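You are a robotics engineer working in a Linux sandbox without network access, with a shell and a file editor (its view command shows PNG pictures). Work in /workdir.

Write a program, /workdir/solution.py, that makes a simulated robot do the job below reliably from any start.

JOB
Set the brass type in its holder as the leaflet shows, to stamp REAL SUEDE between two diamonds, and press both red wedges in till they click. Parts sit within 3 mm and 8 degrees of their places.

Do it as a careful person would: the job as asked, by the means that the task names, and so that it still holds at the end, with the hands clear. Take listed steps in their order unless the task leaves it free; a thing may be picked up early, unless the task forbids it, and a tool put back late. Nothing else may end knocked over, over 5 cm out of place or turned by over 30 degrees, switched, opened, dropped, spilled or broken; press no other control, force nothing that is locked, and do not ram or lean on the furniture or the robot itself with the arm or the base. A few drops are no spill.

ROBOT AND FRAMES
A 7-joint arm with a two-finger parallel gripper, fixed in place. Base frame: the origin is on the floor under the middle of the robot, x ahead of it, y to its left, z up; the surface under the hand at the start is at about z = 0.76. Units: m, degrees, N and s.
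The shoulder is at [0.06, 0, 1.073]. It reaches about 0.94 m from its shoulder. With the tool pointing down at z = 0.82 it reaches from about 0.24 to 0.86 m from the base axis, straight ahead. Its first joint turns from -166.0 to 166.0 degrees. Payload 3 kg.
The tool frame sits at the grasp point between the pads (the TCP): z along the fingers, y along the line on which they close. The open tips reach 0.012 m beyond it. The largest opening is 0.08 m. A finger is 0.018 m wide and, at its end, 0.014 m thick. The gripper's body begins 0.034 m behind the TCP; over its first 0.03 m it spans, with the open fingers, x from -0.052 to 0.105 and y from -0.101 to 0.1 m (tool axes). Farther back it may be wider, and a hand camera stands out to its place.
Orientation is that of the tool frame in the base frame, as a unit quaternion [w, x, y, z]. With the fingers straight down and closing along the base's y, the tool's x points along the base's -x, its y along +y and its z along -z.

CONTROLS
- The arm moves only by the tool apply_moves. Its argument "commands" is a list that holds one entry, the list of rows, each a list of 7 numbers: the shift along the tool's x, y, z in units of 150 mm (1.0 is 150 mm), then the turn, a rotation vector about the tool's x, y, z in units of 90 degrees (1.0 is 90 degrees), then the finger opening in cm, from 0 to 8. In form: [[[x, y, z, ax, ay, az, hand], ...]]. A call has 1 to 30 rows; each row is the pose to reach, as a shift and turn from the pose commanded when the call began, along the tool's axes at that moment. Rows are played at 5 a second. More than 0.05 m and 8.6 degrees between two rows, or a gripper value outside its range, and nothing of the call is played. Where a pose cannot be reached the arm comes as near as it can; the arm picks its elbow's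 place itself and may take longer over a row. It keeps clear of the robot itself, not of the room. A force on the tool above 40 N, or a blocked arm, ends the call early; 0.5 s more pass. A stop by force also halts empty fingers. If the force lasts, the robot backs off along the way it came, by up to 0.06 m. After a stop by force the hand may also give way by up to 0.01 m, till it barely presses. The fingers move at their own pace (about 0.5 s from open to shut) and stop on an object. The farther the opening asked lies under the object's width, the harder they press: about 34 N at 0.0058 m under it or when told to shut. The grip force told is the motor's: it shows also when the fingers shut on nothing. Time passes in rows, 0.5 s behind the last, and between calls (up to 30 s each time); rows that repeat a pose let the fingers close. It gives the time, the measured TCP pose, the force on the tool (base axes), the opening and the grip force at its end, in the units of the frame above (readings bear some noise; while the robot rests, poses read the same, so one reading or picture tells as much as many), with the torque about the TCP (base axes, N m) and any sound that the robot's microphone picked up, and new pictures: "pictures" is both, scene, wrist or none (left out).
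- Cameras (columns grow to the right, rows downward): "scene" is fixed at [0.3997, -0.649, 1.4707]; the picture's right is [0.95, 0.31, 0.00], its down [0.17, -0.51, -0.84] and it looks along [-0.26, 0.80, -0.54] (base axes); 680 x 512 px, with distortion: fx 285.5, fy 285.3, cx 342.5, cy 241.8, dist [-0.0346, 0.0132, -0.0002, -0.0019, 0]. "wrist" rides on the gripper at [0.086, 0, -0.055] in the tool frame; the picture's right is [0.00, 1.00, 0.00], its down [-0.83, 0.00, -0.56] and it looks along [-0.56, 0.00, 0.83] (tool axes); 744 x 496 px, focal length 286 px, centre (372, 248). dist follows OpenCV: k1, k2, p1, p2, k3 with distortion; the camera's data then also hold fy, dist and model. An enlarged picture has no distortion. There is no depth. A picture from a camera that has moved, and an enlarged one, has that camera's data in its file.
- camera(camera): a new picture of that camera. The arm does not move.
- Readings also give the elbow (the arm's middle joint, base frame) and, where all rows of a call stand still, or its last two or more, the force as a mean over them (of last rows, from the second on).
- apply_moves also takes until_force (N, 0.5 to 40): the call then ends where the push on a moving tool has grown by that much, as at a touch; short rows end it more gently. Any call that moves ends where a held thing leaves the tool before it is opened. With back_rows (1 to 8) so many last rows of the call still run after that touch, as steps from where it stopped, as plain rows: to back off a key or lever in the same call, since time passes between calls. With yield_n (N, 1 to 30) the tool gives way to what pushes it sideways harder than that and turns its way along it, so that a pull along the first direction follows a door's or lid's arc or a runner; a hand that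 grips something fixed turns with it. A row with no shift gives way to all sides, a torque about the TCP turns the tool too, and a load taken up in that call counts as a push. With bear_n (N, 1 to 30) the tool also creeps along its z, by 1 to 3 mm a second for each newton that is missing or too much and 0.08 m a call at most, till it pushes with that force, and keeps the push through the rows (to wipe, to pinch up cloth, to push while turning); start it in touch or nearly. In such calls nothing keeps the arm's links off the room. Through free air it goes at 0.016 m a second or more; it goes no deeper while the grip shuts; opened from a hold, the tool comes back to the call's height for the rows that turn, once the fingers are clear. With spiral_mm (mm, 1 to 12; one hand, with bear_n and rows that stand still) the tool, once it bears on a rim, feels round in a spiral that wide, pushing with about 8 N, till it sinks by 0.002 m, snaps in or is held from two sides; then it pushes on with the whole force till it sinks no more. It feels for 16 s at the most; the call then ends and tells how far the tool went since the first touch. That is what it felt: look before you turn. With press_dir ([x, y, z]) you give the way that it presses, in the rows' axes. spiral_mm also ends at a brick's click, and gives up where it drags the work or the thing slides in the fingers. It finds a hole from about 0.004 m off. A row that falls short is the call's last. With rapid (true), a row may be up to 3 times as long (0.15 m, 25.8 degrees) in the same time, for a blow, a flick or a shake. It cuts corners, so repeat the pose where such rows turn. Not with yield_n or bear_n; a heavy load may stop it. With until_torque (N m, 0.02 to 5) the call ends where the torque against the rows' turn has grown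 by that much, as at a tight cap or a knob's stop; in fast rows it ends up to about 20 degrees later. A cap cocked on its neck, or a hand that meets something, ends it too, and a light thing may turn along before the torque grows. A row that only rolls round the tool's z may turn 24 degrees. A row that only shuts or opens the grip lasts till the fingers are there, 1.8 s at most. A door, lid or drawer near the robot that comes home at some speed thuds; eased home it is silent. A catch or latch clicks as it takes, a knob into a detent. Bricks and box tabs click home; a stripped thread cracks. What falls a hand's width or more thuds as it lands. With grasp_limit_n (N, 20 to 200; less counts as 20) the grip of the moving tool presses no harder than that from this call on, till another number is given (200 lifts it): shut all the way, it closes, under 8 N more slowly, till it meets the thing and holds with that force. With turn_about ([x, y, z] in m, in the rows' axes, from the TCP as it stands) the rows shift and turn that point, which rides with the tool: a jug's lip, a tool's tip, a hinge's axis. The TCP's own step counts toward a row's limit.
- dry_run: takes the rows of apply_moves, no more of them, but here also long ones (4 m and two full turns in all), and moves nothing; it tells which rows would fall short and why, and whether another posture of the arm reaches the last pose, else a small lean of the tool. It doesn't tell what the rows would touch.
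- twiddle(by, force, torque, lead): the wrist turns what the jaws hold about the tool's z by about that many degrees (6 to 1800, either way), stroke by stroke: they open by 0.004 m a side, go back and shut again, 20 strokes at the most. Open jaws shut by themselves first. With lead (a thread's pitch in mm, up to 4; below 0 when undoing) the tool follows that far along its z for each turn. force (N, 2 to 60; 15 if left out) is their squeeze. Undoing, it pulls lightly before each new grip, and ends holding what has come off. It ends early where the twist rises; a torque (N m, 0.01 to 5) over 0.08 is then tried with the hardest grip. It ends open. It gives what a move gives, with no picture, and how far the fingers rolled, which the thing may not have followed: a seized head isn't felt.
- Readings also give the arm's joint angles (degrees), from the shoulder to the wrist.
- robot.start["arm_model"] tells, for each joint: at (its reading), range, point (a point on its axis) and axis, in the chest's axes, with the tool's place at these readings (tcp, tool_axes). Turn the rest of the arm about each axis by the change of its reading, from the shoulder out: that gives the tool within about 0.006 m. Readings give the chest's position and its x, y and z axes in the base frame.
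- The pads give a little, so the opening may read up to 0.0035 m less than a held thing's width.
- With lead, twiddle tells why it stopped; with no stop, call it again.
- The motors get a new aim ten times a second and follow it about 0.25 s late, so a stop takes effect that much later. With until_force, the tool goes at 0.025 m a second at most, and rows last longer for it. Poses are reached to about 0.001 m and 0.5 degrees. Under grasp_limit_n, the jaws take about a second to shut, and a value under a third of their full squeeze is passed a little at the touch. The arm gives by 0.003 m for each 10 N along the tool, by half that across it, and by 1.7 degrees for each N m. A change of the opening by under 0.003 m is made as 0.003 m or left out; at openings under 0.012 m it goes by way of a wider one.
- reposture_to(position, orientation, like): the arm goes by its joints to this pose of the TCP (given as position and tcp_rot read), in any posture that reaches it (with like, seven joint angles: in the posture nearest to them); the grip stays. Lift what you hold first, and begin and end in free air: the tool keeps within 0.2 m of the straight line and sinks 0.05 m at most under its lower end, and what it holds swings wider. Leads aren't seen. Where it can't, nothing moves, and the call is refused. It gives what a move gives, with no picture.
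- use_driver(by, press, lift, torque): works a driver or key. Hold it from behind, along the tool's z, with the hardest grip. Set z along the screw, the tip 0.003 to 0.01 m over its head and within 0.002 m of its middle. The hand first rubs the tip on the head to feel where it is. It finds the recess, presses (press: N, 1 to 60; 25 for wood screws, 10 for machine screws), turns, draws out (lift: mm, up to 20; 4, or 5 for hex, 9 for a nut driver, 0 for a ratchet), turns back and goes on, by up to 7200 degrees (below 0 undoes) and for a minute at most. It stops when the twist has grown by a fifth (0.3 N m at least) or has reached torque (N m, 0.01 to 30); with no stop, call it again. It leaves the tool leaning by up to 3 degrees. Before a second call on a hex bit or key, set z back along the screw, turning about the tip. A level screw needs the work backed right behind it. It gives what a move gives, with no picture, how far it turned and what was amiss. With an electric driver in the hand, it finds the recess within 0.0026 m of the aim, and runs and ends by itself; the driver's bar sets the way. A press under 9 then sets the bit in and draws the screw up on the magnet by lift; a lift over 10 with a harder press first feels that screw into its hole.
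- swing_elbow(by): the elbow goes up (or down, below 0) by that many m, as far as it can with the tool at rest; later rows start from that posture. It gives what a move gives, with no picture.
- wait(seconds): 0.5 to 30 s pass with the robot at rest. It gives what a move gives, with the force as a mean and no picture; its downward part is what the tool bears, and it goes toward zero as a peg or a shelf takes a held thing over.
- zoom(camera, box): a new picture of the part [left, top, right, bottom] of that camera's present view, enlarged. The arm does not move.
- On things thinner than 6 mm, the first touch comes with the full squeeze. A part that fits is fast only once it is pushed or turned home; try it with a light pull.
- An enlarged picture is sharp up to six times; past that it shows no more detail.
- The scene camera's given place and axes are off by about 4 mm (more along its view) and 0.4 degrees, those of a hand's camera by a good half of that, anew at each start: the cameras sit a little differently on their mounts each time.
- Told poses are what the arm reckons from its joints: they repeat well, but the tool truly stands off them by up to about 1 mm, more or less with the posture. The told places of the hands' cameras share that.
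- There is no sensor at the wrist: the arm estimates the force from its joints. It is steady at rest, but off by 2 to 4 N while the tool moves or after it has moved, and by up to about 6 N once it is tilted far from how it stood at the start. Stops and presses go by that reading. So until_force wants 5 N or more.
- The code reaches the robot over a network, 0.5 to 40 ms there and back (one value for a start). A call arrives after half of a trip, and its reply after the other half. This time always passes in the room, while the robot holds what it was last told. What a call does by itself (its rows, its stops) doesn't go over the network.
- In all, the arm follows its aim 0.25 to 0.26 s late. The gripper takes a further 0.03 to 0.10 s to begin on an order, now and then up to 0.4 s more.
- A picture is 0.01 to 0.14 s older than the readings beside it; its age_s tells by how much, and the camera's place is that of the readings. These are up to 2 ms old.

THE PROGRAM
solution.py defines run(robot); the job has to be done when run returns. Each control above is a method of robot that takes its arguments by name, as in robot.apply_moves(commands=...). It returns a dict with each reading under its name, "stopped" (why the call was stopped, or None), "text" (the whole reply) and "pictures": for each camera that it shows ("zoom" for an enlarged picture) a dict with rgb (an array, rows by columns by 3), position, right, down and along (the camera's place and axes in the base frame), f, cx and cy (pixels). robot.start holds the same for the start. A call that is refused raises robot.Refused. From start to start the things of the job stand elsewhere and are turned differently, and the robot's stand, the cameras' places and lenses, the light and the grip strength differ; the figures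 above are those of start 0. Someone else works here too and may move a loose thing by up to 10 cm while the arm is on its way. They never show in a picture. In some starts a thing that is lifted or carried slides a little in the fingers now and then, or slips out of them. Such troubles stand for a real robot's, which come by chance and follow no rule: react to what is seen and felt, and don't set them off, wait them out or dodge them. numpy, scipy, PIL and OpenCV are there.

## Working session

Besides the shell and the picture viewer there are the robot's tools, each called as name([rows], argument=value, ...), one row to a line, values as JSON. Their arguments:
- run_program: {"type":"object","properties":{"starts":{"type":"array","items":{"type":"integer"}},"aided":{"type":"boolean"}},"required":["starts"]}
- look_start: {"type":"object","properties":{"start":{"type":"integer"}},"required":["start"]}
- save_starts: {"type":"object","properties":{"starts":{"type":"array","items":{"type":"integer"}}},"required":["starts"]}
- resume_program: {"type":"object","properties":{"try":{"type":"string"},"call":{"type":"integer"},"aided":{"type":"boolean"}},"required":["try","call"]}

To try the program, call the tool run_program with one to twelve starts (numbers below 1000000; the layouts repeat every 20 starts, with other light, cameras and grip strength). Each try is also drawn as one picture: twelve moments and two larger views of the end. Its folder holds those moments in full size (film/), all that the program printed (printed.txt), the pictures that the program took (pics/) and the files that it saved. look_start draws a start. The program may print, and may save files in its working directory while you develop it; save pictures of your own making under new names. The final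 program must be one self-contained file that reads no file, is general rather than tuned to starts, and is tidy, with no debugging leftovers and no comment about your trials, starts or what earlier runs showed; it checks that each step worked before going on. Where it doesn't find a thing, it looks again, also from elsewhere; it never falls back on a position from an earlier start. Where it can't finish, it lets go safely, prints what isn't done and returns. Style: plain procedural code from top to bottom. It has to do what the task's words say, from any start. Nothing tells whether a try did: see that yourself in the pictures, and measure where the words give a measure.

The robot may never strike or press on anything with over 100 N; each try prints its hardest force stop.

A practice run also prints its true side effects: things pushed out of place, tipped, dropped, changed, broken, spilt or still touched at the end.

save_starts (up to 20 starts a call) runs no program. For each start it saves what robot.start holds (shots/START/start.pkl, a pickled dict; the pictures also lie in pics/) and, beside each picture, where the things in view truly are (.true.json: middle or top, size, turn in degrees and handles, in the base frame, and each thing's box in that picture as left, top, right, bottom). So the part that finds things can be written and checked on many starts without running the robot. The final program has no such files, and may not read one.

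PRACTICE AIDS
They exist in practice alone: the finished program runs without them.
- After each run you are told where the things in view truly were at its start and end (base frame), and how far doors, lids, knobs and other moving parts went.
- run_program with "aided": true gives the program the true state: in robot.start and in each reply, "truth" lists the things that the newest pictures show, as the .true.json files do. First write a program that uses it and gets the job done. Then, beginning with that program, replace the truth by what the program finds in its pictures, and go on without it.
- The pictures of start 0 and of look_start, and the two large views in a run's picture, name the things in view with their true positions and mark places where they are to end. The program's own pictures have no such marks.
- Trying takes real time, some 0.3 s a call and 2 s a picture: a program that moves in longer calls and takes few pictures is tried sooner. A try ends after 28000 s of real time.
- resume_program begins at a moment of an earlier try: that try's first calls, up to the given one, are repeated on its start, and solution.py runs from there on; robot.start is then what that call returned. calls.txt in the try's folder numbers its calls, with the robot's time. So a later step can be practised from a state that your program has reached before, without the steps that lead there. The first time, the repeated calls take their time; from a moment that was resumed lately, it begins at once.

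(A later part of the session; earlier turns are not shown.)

```bash
cd /workdir && cat src/d_site.py && sed -n 1,140p src/e_pieces.py
```

```text
# ---------------------------------------------------------------- finding the holder and the room around it

BENCH_LEVEL = 760.0
LOOKOUT_HEIGHT, SURVEY_HEIGHT, REACH = 430.0, 330.0, 860.0
WOOD = 190, 175, 135
CELL, ROOM_LOW, ROOM_HIGH = 4.0, np.array([-600, -360, -12.0]), np.array([600, 360, 300.0])


def tints(image):
    """Yellowness and brightness, in a form that a camera's exposure and colour cast only shift."""
    green, blue = np.log(image[..., 1] + 10), np.log(image[..., 2] + 10)
    return np.dstack([green - blue, 0.6 * green]).astype(np.float32)


def best_match(view, xs, ys, patches, bodies, height):
    """The pose at which a wide picture looks most like a thing, and how much so.

    The thing is given as coloured patches (xs, ys, colour) at a height over the board, and as bodies.
    """
    xs, ys = np.arange(*xs, 3.0), np.arange(*ys, 3.0)
    pattern = np.zeros((len(ys), len(xs), 3), np.float32)
    for (left, right), (near, far), colour in patches:
        pattern[np.ix_((ys > near) & (ys < far), (xs > left) & (xs < right))] = colour
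    pattern = tints(cv2.GaussianBlur(pattern, (0, 0), 1))
    image, span = tints(view["image"]), np.arange(-540, 541, 3.0)
    middle = on_level(view, view["centre"] * [1, 0.7], BENCH_LEVEL + BOARD_THICK)
    guesses = []
    for yaw in range(0, 360, 4):
        frame = turn(Z, yaw), middle
        grid = plane_grid(frame, span, span, height)
        pixels = project(view, grid)
        scores = cv2.matchTemplate(sample(image, pixels), pattern, cv2.TM_CCOEFF_NORMED)
        usable = ndimage.binary_erosion(in_picture(view, pixels), iterations=12)
        usable &= np.hypot(grid[..., 0], grid[..., 1]) < REACH
        scores *= usable[(ys < 0).sum():, (xs < 0).sum():][:scores.shape[0], :scores.shape[1]]
        row, column = np.unravel_index(scores.argmax(), scores.shape)
        guesses.append((scores.max(), (frame[0], to_world(frame, [span[column] - xs[0], span[row] - ys[0], 0]))))
    fitted = []
    for score, pose in sorted(guesses, key=lambda guess: -guess[0])[:25]:
        pose, share, _ = fit([view], bodies, pose, (5, 5, 0, 0, 0, 3),
                             lattice((6, 3), (6, 3), 0, 0, 0, (2, 4)), axes=pose[0], spacing=3)
        fitted.append((pose, score + share))
    return max(fitted, key=lambda guess: guess[1])


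def about(half):
    return [(-h, h) for h in half]


def holder_corners(pose):
    return to_world(pose, np.vstack([body["corners"] for body in HOLDER]))


def yaw_near(yaw, position):
    """The same direction as yaw, counted so that the wrist is as far as can be from its stops."""
    middle = heading(position - SHOULDER) + WRIST_MIDDLE
    return middle + wrap(yaw - middle)


def find_holder(job):
    """Looks down from high up, from one side after another, till a close look confirms the holder."""
    patches = [(*about((999, 999)), WOOD), (*about(HOLDER_HALF), (175, 190, 210)),
               (*about(CHANNEL_HALF), (120, 130, 145)), ((-8, 8), (-113, -45), (100, 75, 65))]
    top = BENCH_LEVEL + LOOKOUT_HEIGHT
    go(job, np.r_[job["aim"][1][:2], top])
    first = heading(job["aim"][1])
    for swing, radius in ((0, 360), (-30, 400), (30, 400), (0, 500), (70, 400), (35, 400), (-20, 400), (-70, 400)):
        bearing = np.clip(first + swing, -150, 150)
        go(job, turn(Z, bearing) @ [radius, 0, top], bearing, 0)
        pose, score = best_match(look(job), (-126, 127), (-126, 46), patches, HOLDER + [HANDLE], HOLDER_TOP - 4)
        if score < 0.8:
            continue
        above = to_world(pose, [0, -20, SURVEY_HEIGHT])
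        go(job, above, yaw_near(heading(pose[0][:, 1]), above))
        view = look(job, holder_corners(pose), 25)
        pose, share, _ = fit([view], HOLDER, pose, (8, 8, 5, 0, 0, 2),
                             lattice((14, 10), (14, 10), 0, 0, 0, (1.5, 2)), axes=pose[0])
        if share > 0.45:
            job["holder"] = pose
            return
    raise GiveUp("the holder was not found")


def calibrate(job):
    """Measures how the camera sits on its mount, from its own pads and three views of the level holder.

    The arm's own error depends on its posture, so each view gets its own place for the holder.
    """
    holder, pads, sights = job["holder"], [], []
    ahead = yaw_near(heading(holder[0][:, 1]), holder[1])
    go(job, to_world(holder, [0, -20, 120]), ahead)
    for opening in (24, 80):
        set_fingers(job, opening, 5)
        outline = pad_outline(job["width"])
        view = look(job, to_world(job["tool"], outline["corners"]), 10)
        tool = tool_in(view)
        matches = fit([view], [outline], tool, (4, 4, 4, 0, 0, 0), lattice((9, 13), (9, 13), (9, 13), 0, 0, 0),
                      axes=tool[0], spacing=4)[2]
        pads += [(tool, 3, match) for match in matches]
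    for swing, forward in ((-75, -20), (0, 20), (85, -20)):
        go(job, to_world(holder, [0, 0, 120]) + forward * turn(Z, ahead + swing)[:, 0], ahead + swing)
        view = look(job, holder_corners(holder), 12)
        sights += fit([view], HOLDER, holder, (6, 6, 6, 0.5, 0.5, 1), lattice((12, 12), (12, 12), (10, 8), 0, 0, 0),
                      screens_in(job, view))[2]

    def holders(errors):
        return [nudged(holder, np.r_[shift, 0, 0, errors[6]]) for shift in errors[7:].reshape(-1, 3)]

    def misses(errors):
        out = []
        for pose, weight, (view, points, pixels, normals, trust) in pads + list(zip(holders(errors), (1,) * 3, sights)):
            mounted = dict(view, pose=nudged(view["told"], errors[:6], view["told"][0]))
            across = ((project(mounted, to_world(pose, points)) - pixels) * normals).sum(1)
            out.append(weight * across * np.sqrt(trust) / pixels_per_mm(view, pose[1]))
        return np.concatenate(out)

    if len(pads) < 2 or len(sights) < 3:
        raise GiveUp("the camera could not be calibrated")
    errors = least_squares(misses, np.zeros(16), loss="soft_l1", f_scale=0.3).x
    job["mount"] = errors[:6]
    facing_right, job["holder"], facing_left = holders(errors)
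    job["holder by side"] = [facing_right, facing_left]


def find_board(job):
    """Finds the board under the holder, and its colour in this light."""
    holder = job["holder"]
    go(job, to_world(holder, [0, -60, SURVEY_HEIGHT]), yaw_near(heading(holder[0][:, 1]), holder[1]))
    view = look(job)
    patches = [(*about((999, 999)), (120, 140, 175)), (*about(BOARD_HALF), WOOD)]
    axes, origin = best_match(view, (-330, 331), (-126, 127), patches, [BOARD], 0)[0]
    axes = axes if axes[:, 0] @ holder[0][:, 0] > 0 else turn(Z, 180) @ axes
    board, share, _ = fit([view], [BOARD], (axes, np.r_[origin[:2], holder[1][2]]), (3, 3, 0, 0, 0, 1),
                          lattice((3, 3), (3, 3), 0, 0, 0, 0), [placed(body, holder) for body in HOLDER], axes)
    if share < 0.25:
        raise GiveUp("the board was not found")
    job["board"] = board
    grid = plane_grid(board, np.arange(-280, 280, 5.0), np.arange(-90, 20, 5.0))
    job["wood"] = np.median(sample(view["image"], project(view, grid)), axis=(0, 1))


def stereo_heights(board, view, partner, ground):
    """How high over the board the surface is that the view shows in front of each of the ground points."""
    eye, other = to_local(board, [view["pose"][1], partner["pose"][1]])
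    frame = compose(board, (turn(Z, heading(other - eye)), eye * [1, 1, 0]))
    grain, span = 1.5, np.arange(-540, 541, 1.5)
    grid = plane_grid(frame, span, span)
    pair = [sample(v["image"], project(v, grid)).astype(np.uint8) for v in (view, partner)]
    matcher = cv2.StereoSGBM_create(-16, 96, 5, P1=600, P2=3600, disp12MaxDiff=1, uniquenessRatio=8,
                                    speckleWindowSize=100, speckleRange=1)
    shift = matcher.compute(*pair) / 16
    heights = np.where(shift > -15, eye[2] * shift / (shift + np.linalg.norm(other - eye) / grain), np.nan)
    at = (to_local(frame, ground) - span[0]) / grain
    return ndimage.map_coordinates(heights, [at[..., 1], at[..., 0]], order=0, cval=np.nan)


def surface_points(board, view, partners):
    """Points, in the board's frame, on whose height two pairs of pictures with crossed baselines agree."""
    wide, high = view["image"].shape[1::-1]
    pixels = np.stack(np.meshgrid(np.arange(8, wide - 8, 1.5), np.arange(4, 0.78 * high, 1.5)), -1)
    ground = on_level(view, pixels, board[1][2])
    first, second = (stereo_heights(board, view, partner, ground) for partner in partners)
    sure = np.abs(first - second) < 10
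    eye, ground = to_local(board, view["pose"][1]), to_local(board, ground[sure])
    return ground + (first + second)[sure, None] / 2 / eye[2] * (eye - ground)


def leaflet_body(points):
    """The tent of the leaflet, completed from the points on its front panel."""
    panel = points[(points[:, 2] > 110) & (points[:, 2] < 215)]
    for limit in (40, 15, 6, 4):
        if len(panel) < 300:
            return []
        rows = np.c_[panel[:, :2], np.ones(len(panel))]
        plane = np.linalg.lstsq(rows, panel[:, 2], rcond=None)[0]
        slope = np.linalg.norm(plane[:2])
        panel = panel[np.abs(rows @ plane - panel[:, 2]) < limit * np.hypot(1, slope)]
    if slope < 1:
        return []
    axes = turn(Z, heading(plane) - 90)
    ends = np.percentile(panel @ axes[:, 0], [0.5, 99.5])
    near = ends[np.abs(ends).argmin()]
    front, ridge = (np.array([-BOARD_THICK, LEAFLET_HIGH - BOARD_THICK]) - plane[2]) / slope
    section = (front, -BOARD_THICK), (ridge, LEAFLET_HIGH - BOARD_THICK), (front + LEAFLET_DEEP, -BOARD_THICK)
    return [solid([axes @ (x, y, z) for x in (near, near + np.sign(near) * LEAFLET_WIDE) for y, z in section])]


def map_obstacles(job, points):
    """Tabulates, in the board's frame, the distance to all that stands up around the board."""
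    shape = ((ROOM_HIGH - ROOM_LOW) / CELL).astype(int)
    cells = np.rint((points - ROOM_LOW) / CELL).astype(int)
    beside = (np.abs(points[:, :2]) > np.add(BOARD_HALF, 8)).any(1)
    keep = ((cells >= 0) & (cells < shape)).all(1) & (points[:, 2] > 26) & beside
    tops = np.full(shape[:2], -1)
    np.maximum.at(tops, tuple(cells[keep, :2].T), cells[keep, 2])
    tops = ndimage.median_filter(ndimage.grey_closing(tops, 5), 3)
    filled = np.arange(shape[2]) <= tops[..., None]
    leaflet = leaflet_body(points[keep])
    centres = np.moveaxis(np.indices(shape, np.float32), 0, -1) * CELL + ROOM_LOW.astype(np.float32)
    for body in leaflet:
        filled |= np.array([clearance(body, sheet) < CELL / 2 for sheet in centres])
    filled[0, 0, 0] = True
    job["distances"] = ndimage.distance_transform_edt(~filled, CELL).astype(np.float32)
    job["leaflet"] = [placed(body, job["board"]) for body in leaflet]


def scan_room(job):
    """Takes stereo pictures along the board, from above everything, and maps the obstacles."""
    board, points = job["board"], []
    for x in (0, -250, 250):
        views = []
        for dx, dy in ((0, -50), (0, 0), (50, 0)):
            place = to_world(board, [x + dx, dy - 10, SURVEY_HEIGHT])
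            go(job, place, yaw_near(heading(board[0][:, 1]), place))
            views.append(look(job))
        points.append(surface_points(board, views[1], views[::2]))
    map_obstacles(job, np.vstack(points))


# ---------------------------------------------------------------- seeing the pieces

STANDING, RESTS = np.eye(3), (turn(X, 180), turn(X, 90), turn(Y, 90))
PLAUSIBLE, CERTAIN, LEVEL_FOR_SURE = 0.55, 1.1, 1.2


def furniture(job):
    return [placed(body, job["holder"]) for body in HOLDER + [HANDLE]]


def body_of(piece):
    return placed(BOXES[piece["name"]], piece["pose"])


def foot_of(piece):
    axes, middle = piece["pose"]
    return middle[2] - np.abs(axes[2]) @ SIZES[piece["name"]] / 2


def tilt_of(piece):
    return np.degrees(np.arccos(min(np.abs(piece["pose"][0][2]).max(), 1)))


def pieces_but(job, left_out=None):
    """The loose pieces and those that are set, each with its name and pose."""
    in_row = [{"name": name, "pose": compose(job["holder"], pose)} for name, pose in zip(ROW, job["set"])]
    return in_row + [piece for piece in job["loose"] if piece is not left_out]


def held_piece(job, tool=None):
    return {"name": job["held"]["name"], "pose": compose(tool or job["tool"], job["held"]["grip"])}


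def colour_cues(job, view):
    """Three maps from -1 to 1: how brassy each pixel is next to the board's wood, how red, and how much of either."""
    red, green, blue = np.moveaxis(np.log((view["image"] + 8) / (job["wood"] + 8)), -1, 0)
    brassy = np.clip((np.minimum(green - blue, red - blue) - 0.2) / 0.12, -1, 1)
    ruddy = np.clip((np.minimum(red - green, 0.85 - (green - blue)) - 0.4) / 0.15, -1, 1)
    return np.array([np.minimum(brassy, -ruddy), ruddy, np.maximum(brassy, ruddy)], np.float32)


def covered(view, bodies, margin=0.0):
    """The pixels that the bodies take up, with a margin in mm."""
    mask = np.zeros(view["image"].shape[:2], np.uint8)
    for body in bodies:
        if (to_local(view["pose"], body["corners"])[:, 2] > 5).all():
            hull = cv2.convexHull(np.rint(project(view, body["corners"])).astype(np.int32))
            cv2.fillConvexPoly(mask, hull, 1)
            cv2.polylines(mask, [hull], True, 1, 1 + int(2 * margin * pixels_per_mm(view, body["corners"][0])))
    return mask > 0


def levels_under(job, point):
    """The heights, over the board, of the surfaces that a piece at this point may rest on."""
    on_board = np.abs(to_local(job["board"], point)[:2]) - BOARD_HALF
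    along, y = to_local(job["holder"], point)[:2]
    x, y = abs(along), abs(y)
    levels = [-BOARD_THICK] if on_board.max() > 2 else []
    if on_board.max() < 3 and max(x - HOLDER_HALF[0], y - HOLDER_HALF[1]) > 2:
        levels.append(0.0)
    if max(x - HOLDER_HALF[0], y - HOLDER_HALF[1]) < 3:
        levels.append(HOLDER_TOP)
    if x < CHANNEL_HALF[0] and y < 5:
        levels.append(FLOOR)
    if x < CHANNEL_HALF[0] and y < 11 and any(abs(along - pose[1][0]) < 9 for pose in job["set"]):
        levels.append(FLOOR + SIZES["type"][2] / 2 + FACE)
    return levels


@lru_cache(maxsize=None)
def face_pattern(name, grain):
    """A type's face out to 12 mm from its middle: the letter 1, the dark ground 0, at grain mm per pixel."""
    half = round(12 / grain)
    fine = np.zeros(((2 * half + 1) * 8,) * 2, np.uint8)
    cv2.fillPoly(fine, [np.rint((loop / grain + half + 0.5) * 8 - 0.5).astype(np.int32) for loop in OUTLINES[name]], 1)
    coarse = cv2.resize(fine.astype(np.float32), None, fx=1 / 8, fy=1 / 8, interpolation=cv2.INTER_AREA)
    return cv2.GaussianBlur(coarse, (0, 0), 0.7)


def read_face(view, pose, reach, turns, grain):
    """The letter that fits best within reach of the pose's face, after one of the turns: (match, name, pose)."""
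    best = -1.0, "type", pose
    play, half = round(reach / grain), round(12 / grain)
    for angle in turns:
        frame = pose[0] @ turn(Z, angle), pose[1]
        eye = to_local(frame, view["pose"][1])
        parallax = np.clip(RELIEF * eye[:2] / max(eye[2] - FACE, 1), -3, 3)
        low, high = np.rint((parallax + np.outer([-1, 1], [5.2, 7.2])) / grain).astype(int)
        xs, ys = (np.arange(first - play, last + play + 1) * grain for first, last in zip(low, high))
        face = np.ascontiguousarray(sample(view["image"], project(view, plane_grid(frame, xs, ys, FACE)))[..., 1])
        for name in GLYPHS:
            pattern = face_pattern(name, grain)[half + low[1]:half + high[1] + 1, half + low[0]:half + high[0] + 1]
            _, match, _, at = cv2.minMaxLoc(cv2.matchTemplate(face, pattern, cv2.TM_CCOEFF_NORMED))
            if match > best[0]:
                best = match, name, (frame[0], to_world(frame, np.r_[np.subtract(at, play) * grain, 0]))
    return best


def standing_letter(view, point, screens):
    """The upright type near a point at the height of its middle: (match, name, pose)."""
    match, name, pose = read_face(view, (np.eye(3), point), 13, np.arange(0, 360, 7.5), 0.5)
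    if match < 0.6:
        return match, name, pose
    pose = fit([view], SHAPES[name], pose, (1, 1, 0, 0, 0, 4), lattice((0.6, 2), (0.6, 2), 0, 0, 0, (4.5, 3)),
               screens, spacing=3)[0]
    return read_face(view, pose, 0.6, (0, 180), 0.2)


def likeness(view, point, share, matches, overlap):
    """A score for a fitted piece, from how much of its edges was found and how well its colour fills it."""
    length = sum(len(match[1]) for match in matches) * 4 / pixels_per_mm(view, point)
    return 0.3 + (share - 0.3) * np.sqrt(length / 100) + 0.5 * overlap


def plain_piece(view, cue, name, axes, point, screens, floor):
    """Fits a piece, resting with these axes but for its yaw, to colour and edges: (score, pose)."""
    scale = min(1.0, 2.0 / pixels_per_mm(view, point))
    half = int(30 * scale * pixels_per_mm(view, point))
    offsets = np.arange(-half, half + 1) / scale
    middle = project(view, point)
    patch = sample(cue, middle + np.stack(np.meshgrid(offsets, offsets), -1))
    found, lying = [], abs(axes[2, 2]) < 0.5
    for yaw in np.arange(0, 360 if lying else 180, 7.5):
        pose, size = (turn(Z, yaw) @ axes, point), int(0.62 * half)
        shape = np.zeros((2 * size + 1, 2 * size + 1), np.float32)
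        face_shows = to_local(pose, view["pose"][1])[2] > FACE
        for body, value in zip(SHAPES[name], (1, 0)[:1 + face_shows]):
            corners = np.maximum(to_world(pose, body["corners"]), [-np.inf, -np.inf, floor])
            outline = np.rint(((project(view, corners) - middle) * scale + size) * 16).astype(np.int32)
            cv2.fillConvexPoly(shape, cv2.convexHull(outline), value, shift=4)
        _, total, _, at = cv2.minMaxLoc(cv2.matchTemplate(patch, shape, cv2.TM_CCORR))
        overlap = (total + shape.sum()) / (shape.sum() + max(shape.sum(), np.maximum(patch, 0).sum()))
        found.append((total, yaw, middle + (np.array(at) + size - half) / scale, overlap))
    ray = unit(point - view["pose"][1])
    search = lattice((2.5 / max(-ray[2], 0.35), 6), (2, 4), 0, 0, 0, (6, 3))
    best = -1.0, None
    for _, yaw, pixel, overlap in sorted(found, key=lambda entry: -entry[0])[:4]:
        for flip in (0, 180) if lying else (0,):
```

```bash
cd /workdir && sed -n 141,305p src/e_pieces.py
```

```text
            pose = turn(Z, yaw + flip) @ axes, on_level(view, pixel, point[2])
            pose, share, matches = fit([view], SHAPES[name], pose, (3, 1.5, 0.2, 0, 0, 5), search, screens,
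                                       turn(Z, heading(ray)), 4)
            score = likeness(view, point, share, matches, overlap)
            if score > best[0]:
                best = score, pose
    return best


@lru_cache(maxsize=None)
def attitudes():
    """All the ways, some 12 degrees apart, in which a box can be turned and look different."""
    ups = [turn(Z, swing) @ turn(Y, slope) @ Z for slope in np.linspace(0, 90, 8)
           for swing in np.linspace(-90, 90, 1 + int(15 * np.sin(np.radians(slope))))]
    return np.array([turn(Z, yaw) @ turning(up, Z) for up in ups for yaw in range(0, 360, 12)])


def outline_guesses(view, cue, name, point):
    """Poses near the point, in any attitude, at which a piece's box lies best on the picture's edges."""
    grain, middle = pixels_per_mm(view, point) / 2, project(view, point)
    grid = middle + grain * np.stack(np.meshgrid(*[np.arange(-70, 71)] * 2), -1)
    patch = sample(cv2.GaussianBlur(view["image"], (0, 0), 0.1 + grain / 2), grid)
    down, right = np.gradient(patch, axis=(0, 1)) / (patch.mean(-1, keepdims=True) + 40)
    across = [np.linalg.norm(down * np.cos(a) - right * np.sin(a), axis=-1) for a in np.arange(12) * np.pi / 12]
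    sharp = np.maximum(across - 2 * np.roll(across, 6, 0), 0) ** 2
    maps = ndimage.gaussian_filter(ndimage.maximum_filter(sharp / (sharp + 0.04 ** 2), (1, 2, 2)), (0, 1, 1)) - 0.3
    maps = np.vstack([maps, cv2.blur(sample(cue, grid), (9, 9))[None]]).astype(np.float32)
    windows = np.lib.stride_tricks.sliding_window_view(maps, (53, 53), (1, 2))[..., ::2, ::2]
    body, turns = BOXES[name], attitudes()
    corners = (project(view, point + body["corners"] @ turns.transpose(0, 2, 1)) - middle) / grain + 44
    facing = (view["pose"][1] - point) @ turns @ body["planes"][:, :3].T + body["planes"][:, 3] > 0
    scores = 0
    for a, b, one, other in body["edges"]:
        run = corners[:, b] - corners[:, a]
        slant = np.rint(np.arctan2(run[:, 1], run[:, 0]) / np.pi * 12).astype(int) % 12
        weight = (np.linalg.norm(run, axis=1) * (facing[:, one] | facing[:, other])).astype(np.float32)
        for part in (0.12, 0.37, 0.63, 0.88):
            x, y = np.rint(corners[:, a] + part * run).astype(int).clip(0, 88).T
            scores += weight[:, None, None] * windows[slant, y, x]
    for x, y in np.rint(22 + corners / 2).astype(int).clip(0, 88).transpose(1, 2, 0):
        scores += 12 * windows[12, y, x]
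    for k in np.argsort(-scores.max((1, 2)))[:24]:
        row, column = np.unravel_index(scores[k].argmax(), scores[k].shape)
        yield turns[k], on_level(view, middle + grain * (2 * np.array([column, row]) - 26), point[2])


def loose_fit(view, name, pose, screens):
    """Fits a piece that may be off in all six freedoms."""
    ray = pose[1] - view["pose"][1]
    search = lattice((1.2, 2), (1.2, 2), (0.06 * min(np.linalg.norm(ray), 200), 1), (8, 1), (8, 1), (5, 2))
    return fit([view], SHAPES[name], pose, (2, 2, 5, 10, 10, 6), search, screens, turning(Z, ray), 4)


def leaning_pieces(view, cue, name, point, screens):
    """The best fits, as (score, pose), of a piece in any attitude to the edges near a point."""
    def scored(guess):
        pose, share, matches = loose_fit(view, name, guess, screens)
        inside, near = (covered(view, [placed(BOXES[name], pose)], margin) for margin in (0, 12))
        overlap = (cue[inside] + 1).sum() / (1 + inside.sum() + max(inside.sum(), np.maximum(cue[near], 0).sum()))
        return likeness(view, point, share, matches, overlap), pose

    rough = sorted(map(scored, outline_guesses(view, cue, name, point)), key=lambda entry: -entry[0])
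    return [scored((pose[0] @ turn(X, flip), pose[1])) for _, pose in rough[:5] for flip in (0, 180)]


def leaning_letters(view, point, screens):
    """Fits, as (score, name, pose), of a type near the point whose face is turned toward the camera."""
    facing = turning(Z, view["pose"][1] - point)
    for slope, axis in ((0, X), (28, X), (-28, X), (28, Y), (-28, Y)):
        match, name, pose = read_face(view, (facing @ turn(axis, slope), point), 13, np.arange(0, 360, 7.5), 0.5)
        if match > 0.7:
            pose, share, _ = loose_fit(view, name, loose_fit(view, name, pose, screens)[0], screens)
            match, name, pose = read_face(view, pose, 0.6, (0, 180), 0.2)
            if match > 0.8 and share > 0.45:
                yield match + share, name, pose


def identify(job, view, pixel, others):
    """The piece that shows at a pixel, as its name, pose and how well that fits; or None."""
    base = job["holder"][1][2]
    hand, solids = screens_in(job, view), [body_of(piece) for piece in others]
    screens = furniture(job) + solids + hand
    levels = {level for z in (0, 35) for dx, dy in ((0, 0), (6, 6), (6, -6), (-6, 6), (-6, -6))
              for level in levels_under(job, on_level(view, pixel, base + z) + [dx, dy, 0])}
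    best = {"score": PLAUSIBLE}

    def offer(score, name, pose, may_lean=False):
        """Keeps a better fit if the piece can be there: resting on a surface, or leaning on something."""
        piece = {"name": name, "pose": pose, "score": score}
        core = to_world(pose, np.mgrid[-1:2, -1:2, -1:2].reshape(3, -1).T * (SIZES[name] / 2 - 3))
        gap = min(clearance(body, core).min() for body in furniture(job) + solids)
        above = min((foot_of(piece) - base - level for level in levels_under(job, pose[1])), key=abs, default=99)
        rests = tilt_of(piece) < 6 and abs(above) < 3.5
        if rests:
            piece["pose"] = pose[0], on_level(view, project(view, pose[1]), pose[1][2] - above)
        if score > best["score"] and gap > -1 and (rests or may_lean and gap < 9):
            best.update(piece)

    for level in levels:
        match, name, pose = standing_letter(view, on_level(view, pixel, base + level + 11), screens)
        if match > 0.8:
            pose, share, _ = fit([view], SHAPES[name], pose, (0.5, 0.5, 0.1, 0, 0, 1), None, screens, spacing=3)
            if share > 0.45:
                offer(match + share, name, pose)
    if "name" in best:
        return best
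    point = on_level(view, pixel, base + (HOLDER_TOP + 5 if HOLDER_TOP in levels else 10))
    view = shrunk(view, 6 / pixels_per_mm(view, point))
    pixel, scale = project(view, point), pixels_per_mm(view, point)
    cues, free = colour_cues(job, view), ~covered(view, solids + furniture(job)[-1:] + hand, 1)
    near = free & (np.hypot(*(np.indices(free.shape)[::-1] - pixel[:, None, None])) < 9 * scale)
    areas = [(cue[near] > 0.5).sum() / scale ** 2 for cue in cues]
    is_red = int(areas[1] > areas[0])
    cue = np.where(free, cues[is_red], np.float32(0))
    names = (("spacer", "type"), ("wedge",))[is_red] if areas[2] > 8 else ()
    for level, name in product(levels, names):
        for axes in (STANDING, *RESTS)[name == "type":4 - is_red]:
            middle = on_level(view, pixel, base + level + np.abs(axes[2]) @ SIZES[name] / 2)
            score, pose = plain_piece(view, cue, name, axes, middle, screens,
                                      base + (HOLDER_TOP if level == FLOOR else level))
            offer(score, name, pose)
    if best["score"] < LEVEL_FOR_SURE:
        for score, name, pose in leaning_letters(view, point, screens):
            offer(score - 0.3, name, pose, may_lean=True)
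        for name in names:
            for score, pose in leaning_pieces(view, cue, name, point, screens):
                offer(score - 0.1, name, pose, may_lean=True)
    return best if "name" in best else None


def unexplained(job, view, pieces, margin=2.5):
    """The middles of brassy or red patches that none of the pieces accounts for, largest first."""
    known = [body_of(piece) for piece in pieces] + furniture(job)[-1:] + screens_in(job, view)
    mask = (colour_cues(job, view)[2] > 0.7) & ~covered(view, known, margin)
    labels, count = ndimage.label(ndimage.binary_opening(mask))
    depth, spots = ndimage.distance_transform_edt(mask), []
    for label, area in enumerate(np.bincount(labels.ravel())[1:], 1):
        pixel = np.array(np.unravel_index(np.where(labels == label, depth, 0).argmax(), mask.shape)[::-1], float)
        point = on_level(view, pixel, job["holder"][1][2] + 8)
        area /= pixels_per_mm(view, point) ** 2
        if 11 < area < 1500 and not hidden(job["leaflet"], view["pose"][1], point[None])[0]:
            spots.append((area, point))
    return [point for _, point in sorted(spots, key=lambda spot: -spot[0])]


def note_new_pieces(job, view, wanted):
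    """Takes a closer look at whatever the view shows in the wanted region that is not yet known."""
    count, tried = len(job["loose"]), []
    close = view
    for _ in range(30):
        known = pieces_but(job) + ([dict(held_piece(job), name="any")] if job["held"] else [])
        spots = [spot for spot in unexplained(job, view, known)
                 if wanted(spot) and all(np.linalg.norm(spot - other) > 7 for other in tried)]
        if not spots:
            break
        sharpest = 6 * job["lens"]["f"] / to_local(view["pose"], spots[0])[2]
        scale = pixels_per_mm(close, spots[0])
        if scale < min(0.9 * sharpest, 4) or not in_picture(close, project(close, spots[0]), 22 * scale):
            close = look(job, spots[:1], 28)
        piece = identify(job, close, project(close, spots[0]), known)
        if piece:
            job["loose"].append(piece)
        else:
            tried.append(spots[0])
    return len(job["loose"]) > count
```

```bash
cd /workdir && cat src/f_plan.py
```

```text
# ---------------------------------------------------------------- room for the hand, routes and grips

GRIP_HEIGHT, GRIP_BEHIND, CARRY_HEIGHT, DRAG = 24.3, 4.5, 68.0, 32.0
TIPPINGS = (47, -34), (43, -34), (39, -34), (-33, 46), (-29, 46)


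def boxes_around(job, pieces):
    """The corners and face planes of the furniture (the first four) and of the pieces."""
    boxes = ([placed(body, job["holder"]) for body in (HOLDER_BLOCK, HANDLE)]
             + [placed(body, job["board"]) for body in (BOARD, BENCH)] + [body_of(piece) for piece in pieces])
    return np.array([body["corners"] for body in boxes]), np.array([body["planes"] for body in boxes])


def gaps_to(body, pose, boxes):
    """The least distance from a body at a pose to each of the boxes."""
    corners, planes = boxes
    from_body = (to_local(pose, corners) @ body["planes"][:, :3].T + body["planes"][:, 3]).min(1).max(1)
    from_boxes = (planes[..., :3] @ to_world(pose, body["corners"]).T + planes[..., 3:]).min(2).max(1)
    return np.maximum(from_body, from_boxes)


def wrist_balls(tool):
    """The middles of balls of 55 mm radius that make up the wrist and the forearm's end."""
    up = -tool[0][:, 2]
    knuckle = tool[1] + KNUCKLE * up
    span, out = np.linalg.norm(knuckle - SHOULDER), unit(knuckle - SHOULDER)
    along = np.clip((UPPER_ARM ** 2 - FOREARM ** 2 + span ** 2) / (2 * span), -UPPER_ARM, UPPER_ARM)
    elbow = SHOULDER + along * out + np.sqrt(UPPER_ARM ** 2 - along ** 2) * unit(Z - out[2] * out)
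    side = unit(np.cross(up, elbow - knuckle))
    wrist = knuckle + WRIST_OFFSET * np.cross(side, up)
    arm = unit(elbow - wrist)
    return np.array([knuckle + 25 * up, knuckle - 25 * up, knuckle - 65 * up, (knuckle + wrist) / 2 + 22 * side,
                     wrist + 30 * side, wrist - 25 * side, wrist - 75 * side,
                     wrist + 70 * arm - 50 * side, wrist + 140 * arm - 40 * side])


def distance_to_obstacles(job, points):
    cells = (to_local(job["board"], points) - ROOM_LOW) / CELL
    inside = np.clip(cells, 0, np.array(job["distances"].shape) - 1)
    near = ndimage.map_coordinates(job["distances"], inside.T, order=1)
    return np.hypot(near, CELL * np.linalg.norm(cells - inside, axis=1))


def room(job, stop, opening, boxes):
    """How much room the hand has in a stance: 1 is just enough, 3 is plenty."""
    tool = pose_of(stop)
    needs = np.where(np.arange(len(boxes[0])) < 4, 0.5, 1.5)
    fingers, balls = finger_bodies(round(opening)), wrist_balls(tool)
    tips = to_world(tool, np.vstack([body["corners"] for body in fingers]))
    return min(3.0, distance_to_obstacles(job, to_world(tool, HAND_POINTS)).min() / 8,
               (distance_to_obstacles(job, tips).min() + 2.5) / 8, (distance_to_obstacles(job, balls).min() - 55) / 6,
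               (balls[:, 2].min() - 55 - job["board"][1][2]) / 40,
               min((gaps_to(body, tool, boxes) / needs).min() for body in fingers),
               min(gaps_to(body, tool, boxes).min() for body in HAND) / 2.5)


def lean(stop):
    """How far the hand leans toward the shoulder, which brings the wrist near to flipping over."""
    return tool_axes(stop[1], stop[2])[:, 2] @ unit((stop[0] - SHOULDER) * [1, 1, 0])


def suits_arm(stop):
    """Whether a stance is within the arm's length and the wrist's play, and far enough from a flip."""
    x, y, z = to_local(pose_of(stop), SHOULDER)
    stretch = np.hypot(np.hypot(x, y) - WRIST_OFFSET, z + KNUCKLE)
    twist = abs(stop[1] - heading(stop[0] - SHOULDER) - WRIST_MIDDLE)
    return stretch < ARM_LENGTH and twist < WRIST_PLAY and lean(stop) < 0.3


def stance_of(pose):
    axes, position = pose
    return (position, yaw_near(heading(axes[:, 1]) - 90, position),
            float(np.degrees(np.arctan2(axes[2, 0], -axes[2, 2]))))


def at_height(stop, z):
    return np.r_[stop[0][:2], z], stop[1], stop[2]


def hover_over(job, stop):
    return at_height(stop, max(job["holder"][1][2] + CARRY_HEIGHT, stop[0][2] + 30))


def lane(job, start, end):
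    """Two points by way of which a carried piece passes least over places where its fall would do harm."""
    holder = job["holder"]
    xs, ys = np.arange(-450, 451, 5.0), np.arange(-250, 251, 5.0)
    ground = plane_grid(holder, xs, ys, 15)
    x, y = np.meshgrid(xs, ys)
    harm = 1 + 12 * np.exp(-(x ** 2 + (y + 48) ** 2) / 28 ** 2) + 4 * (np.hypot(x, y - np.clip(y, -113, -30)) < 22)
    harm += (np.abs(x) < HOLDER_HALF[0]) * ((np.abs(y) < HOLDER_HALF[1] + 8) + 4 * (np.abs(y) < 12))
    harm += 6 * (distance_to_obstacles(job, ground.reshape(-1, 3)).reshape(x.shape) < 45)
    for piece in job["loose"]:
        apart = np.linalg.norm((ground - piece["pose"][1])[..., :2], axis=-1)
        harm += (4 if piece["name"] in ROW else 14) * np.exp(-(apart / 20) ** 2)
    nodes = np.array([to_local(holder, start)[:2], *product(range(-300, 301, 25), range(-116, 41, 17)),
                      to_local(holder, end)[:2]])
    cells = np.rint((np.linspace(nodes[:, None], nodes, 40) - [xs[0], ys[0]]) / 5).astype(int)
    length = np.linalg.norm(nodes[:, None] - nodes, axis=-1)
    cost = length * harm[cells[..., 1].clip(0, len(ys) - 1), cells[..., 0].clip(0, len(xs) - 1)].mean(0)
    cost += 15 * (length > 0)
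    best = np.unravel_index((cost[0, :, None] + cost + cost[:, -1]).argmin(), cost.shape)
    return to_world(holder, np.c_[nodes[list(best)], [0, 0]])


def route(job, stop):
    """Stances that lead to stop, over the pieces and clear of what stands around."""
    start = at_height(stance(job), max(job["aim"][1][2], job["holder"][1][2] + CARRY_HEIGHT))
    boxes, opening = boxes_around(job, pieces_but(job)), max(job["opening"], job["width"])
    enough = 0.95 * min(2, room(job, start, opening, boxes), room(job, stop, opening, boxes))
    hub = to_world(job["board"], [0, -30, 0])
    turnings = [(start[0], stop[0]), (start[0], start[0]), (stop[0], stop[0]), (hub, hub)]
    detours = [[(begin, *start[1:]), (finish, *stop[1:])] for begin, finish in turnings]
    if job["held"]:
        vias = lane(job, start[0], stop[0])
        legs = np.linalg.norm(np.diff([start[0], *vias, stop[0]], axis=0)[:, :2], axis=1) + 0.1
        detours = [[(via, *(np.array(start[1:]) * (1 - part) + np.array(stop[1:]) * part))
                    for via, part in zip(vias, parts)] for parts in (legs.cumsum() / legs.sum(), (0, 1), (0, 0))
                   ] + detours
    if abs(start[2]) + abs(stop[2]) > 8:
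        detours = [way for detour in detours for way in (detour, [(place, yaw, 0.0) for place, yaw, _ in detour])]
    best, most = (-np.inf, None), max(lean(start), lean(stop), 0.1) + 0.03
    for lift, detour in product((0, 30, 80, 260), detours):
        top = max(start[0][2], stop[0][2], job["holder"][1][2] + CARRY_HEIGHT + lift)
        stops = [start, *(at_height(step, top) for step in (start, *detour, stop)), stop]
        stops = [b for a, b in zip([stance(job)] + stops, stops) if np.abs(np.r_[a] - np.r_[b]).max() > 0.3]
        steps = [step for a, b in zip([start] + stops, stops) for step in between(a, b, 20)]
        least = min((min(room(job, step, opening, boxes), 3 if lean(step) < most else 0.6) for step in steps),
                    default=enough)
        if least >= enough:
            return stops
        best = max(best, (least, stops), key=lambda entry: entry[0])
    if best[0] < 0.5:
        raise GiveUp("there is no clear way for the hand")
    return best[1]


def within_reach(job, stop):
    """Asks the arm whether it can turn level to over this stance, and go down to it."""
    here, hover = stance(job), hover_over(job, stop)
    stops = [here, hover, stop] if abs(hover[1] - here[1]) < 20 else [here, (*here[:2], 0), (*hover[:2], 0), stop]
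    path = [step for a, b in zip(stops, stops[1:]) for step in between(a, b, 60)[::-5][::-1]]
    return "row" not in job["robot"].dry_run(commands=[rows_to(job, path)])["text"].partition("fall short")[2]


def lowest_point(body, axes):
    return (body["corners"] @ axes[2]).min()


def cost_of(grip):
    return grip["cost"]


def feasible(job, piece, ways):
    """The ways to take a piece that leave the hand room and catch no second piece, with opening and full cost."""
    boxes, found = boxes_around(job, pieces_but(job, piece)), []
    for way in ways:
        stop, least = way["stop"], 1 if way["purpose"] in ("set", "tip") else 0.5
        if not suits_arm(stop) or "width" in way and (gaps_to(JAW, pose_of(stop), boxes)[4:] < 0.6).any():
            continue
        for opening, penalty in [(way["width"] + 10, 0), (way["width"] + 5, 0.7)] if "width" in way else [(0, 0)]:
            space = room(job, stop, opening, boxes)
            if space >= least and room(job, hover_over(job, stop), opening, boxes) >= least:
                cost = way["cost"] + penalty + 3 / space + abs(stop[1] - job["yaw"]) / 300
                found.append({"pose": piece["pose"], **way, "cost": cost, "space": space, "piece": piece,
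                              "opening": opening})
    return found


def on_holder(job, piece):
    return (np.abs(to_local(job["holder"], piece["pose"][1])[:2]) < HOLDER_HALF).all()


def flat_sides(piece):
    """For each pair of sides that the pads can take: the piece's axis across them, and a way along them."""
    axes = piece["pose"][0]
    return [(k, sign * np.cross(axes[:, k], Z)) for k in np.flatnonzero(np.abs(axes[2]) < 0.75) for sign in (1, -1)]


def useful_grips(job, piece, goal):
    """Grips with which to "set" a piece down as the goal has it, or to "tip" it toward standing.

    To set it, the pads stay behind the side that will meet its neighbour. To tip it, the hand leans
    over its head as it takes it, and the other way as it puts it down.
    """
    name, (axes, middle) = piece["name"], piece["pose"]
    size, ways = SIZES[name], []
    if tilt_of(piece) > 6:
        return []
    if axes[2, 2] > 0.9 and name == goal["name"]:
        boxes = boxes_around(job, [other for other in job["loose"] if other is not piece])
        for yaw in (0, 180):
            tool = tool_axes(yaw), np.array([-GRIP_BEHIND, 0, GRIP_HEIGHT - size[2] / 2])
            final = stance_of(compose(goal["pose"], tool))
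            if suits_arm(final) and room(job, final, size[1] + 6, boxes) >= 1:
                poses = [(axes @ turn(Z, twist), middle) for twist in ALIKE.get(name, (0,))]
                ways += [{"purpose": "set", "cost": 0.0, "stop": stance_of(compose(pose, tool)), "width": size[1],
                          "pose": pose} for pose in poses]
    for k, headward in flat_sides(piece):
        if headward @ axes[:, 2] > 0.9 or axes[2, 2] < -0.9:
            place = np.r_[(middle + headward * (18 - np.abs(headward @ axes) @ size / 2))[:2], foot_of(piece) + 17.2]
            ways += [{"purpose": "tip", "cost": 3 + (81 - abs(first - last)) / 8, "width": size[k], "release": last,
                      "stop": (place, yaw_near(heading(headward * first), place), first)} for first, last in TIPPINGS]
    return feasible(job, piece, ways)


def moving_grips(job, piece, skews, shifts):
    """Grips with which to "move" a piece as it is, askew to its sides and off its middle by as much as given."""
    (axes, middle), foot, ways = piece["pose"], foot_of(piece), []
    rim = job["holder"][1][2] + HOLDER_TOP + 0.4 if on_holder(job, piece) else foot
    tips = max(2 * middle[2] - foot - 10.5 - tilt_of(piece) / 8, foot + 2.2, rim)
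    for (k, along), skew, shift, pitch in product(flat_sides(piece), skews, shifts, (0, 15, -15, 28, -28, 40)):
        yaw = yaw_near(heading(along) + skew, middle)
        slant = tool_axes(yaw, pitch)
        place = middle - 4 * slant[:, 2] + shift * turn(Z, yaw)[:, 0]
        place[2] = tips - lowest_point(finger_bodies(0)[0], slant)
        cost = abs(pitch) / 30 + abs(skew) / 12 + abs(shift) / 6 + 2 * (k == 2) + 5 * abs(axes[2, k])
        ways.append({"purpose": "move", "cost": cost, "stop": (place, yaw, pitch), "release": pitch,
                     "width": np.abs(slant[:, 1] @ axes) @ SIZES[piece["name"]]})
    return feasible(job, piece, ways)


def drags(job, piece):
    """Ways to "drag" a piece out of a tight spot, with the shut fingertips on its top."""
    (axes, middle), boxes = piece["pose"], boxes_around(job, pieces_but(job, piece))

    def openness(pull):
        gaps = [np.delete(gaps_to(BOXES[piece["name"]], (axes, middle + part * pull), boxes), [2, 3]).min()
                for part in (0.2, 0.5, 1)]
        return np.minimum(gaps, 25) @ [3, 1.5, 1] + min(distance_to_obstacles(job, (middle + pull)[None])[0], 60)

    pull = max((DRAG * turn(Z, angle)[:, 0] for angle in range(0, 360, 20)), key=openness)
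    ways = []
    for yaw, pitch, ahead in product(range(0, 360, 30), (0, 20, -20, 40, -33), (0, 4, 8, 12)):
        slant = tool_axes(yaw, pitch)
        touch = np.r_[(middle + ahead * unit(pull))[:2], 2 * middle[2] - foot_of(piece) - 1]
        stop = stance_of((slant, touch - slant @ [-PAD_HALF * np.sign(pitch), 0, TIP]))
        if suits_arm(stop) and room(job, (stop[0] + pull, *stop[1:]), 0, boxes) >= 1:
            ways.append({"purpose": "drag", "cost": ahead / 2 + abs(pitch) / 15, "stop": stop, "pull": pull})
    return feasible(job, piece, ways)


def grips_in_turn(job, pieces, goal, stuck):
    """Lists of grips on the pieces, from the most useful to the last resort; only that, if they are stuck."""
    if not stuck:
        yield [grip for piece in pieces for grip in useful_grips(job, piece, goal)]
        for skews, shifts in (((0,), (0, -5, 5)), ((-40, -28, -14, 14, 28, 40), (0, -4, 4, -8, 8))):
            yield [grip for piece in pieces for grip in moving_grips(job, piece, skews, shifts)]
    yield [grip for piece in pieces for grip in drags(job, piece)]


def free_spots(job, boxes):
    """Places on the board that are well away from everything, the freest and nearest first."""
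    board, chosen = job["board"], []
    spots = plane_grid(board, np.arange(-280, 281, 10.0), np.arange(-80, 81, 10.0)).reshape(-1, 3)
    free = np.array([np.delete(gaps_to(BOXES["type"], (board[0], spot + 11 * Z), boxes), [2, 3]).min()
                     for spot in spots])
    away = np.linalg.norm(spots - board[1], axis=1) + np.linalg.norm(spots - job["aim"][1], axis=1)
    for k in np.argsort(away / 60 - np.minimum(free, 38)):
        if free[k] > 14 and all(np.linalg.norm(spots[k] - other) > 25 for other in chosen):
            chosen.append(spots[k])
    return chosen


def parkings(job, held, pitch, goal):
    """Stances that put the held piece down on the board, with the piece as it then rests and its next grips.

    Those come first from which it can be set, or tipped further.
    """
    name = goal["name"] if held["name"] == "type" and goal["name"] in GLYPHS else held["name"]
    boxes, others = boxes_around(job, pieces_but(job)), []
    for spot in free_spots(job, boxes):
        handy = []
        for yaw in heading(job["board"][0][:, 0]) + np.arange(0, 360, 45):
            slant = tool_axes(yaw, pitch)
            axes = slant @ held["grip"][0]
            middle = spot - Z * lowest_point(SHAPES[name][0], axes)
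            stop = stance_of((slant, middle - slant @ held["grip"][1]))
            space = room(job, stop, job["width"] + 9, boxes) if suits_arm(stop) else 0
            if space >= 1:
                down = np.abs(axes[2]).argmax()
                level = turning(axes[:, down] * np.sign(axes[2, down]), Z)
                piece = {"name": name, "pose": (level @ axes, spot + Z * SIZES[name][down] / 2)}
                then = sorted((grip for grip in useful_grips(job, piece, goal) if grip["space"] > 1.2), key=cost_of)
                cost = sum(map(cost_of, then[:1])) + 3 / space + abs(stop[1] - job["yaw"]) / 300
                piece["name"] = held["name"]
                (handy if then or name != goal["name"] else others).append((cost, stop, piece, then[:2]))
        yield from (entry[1:] for entry in sorted(handy, key=lambda entry: entry[0]))
    yield from (entry[1:] for entry in others)
```

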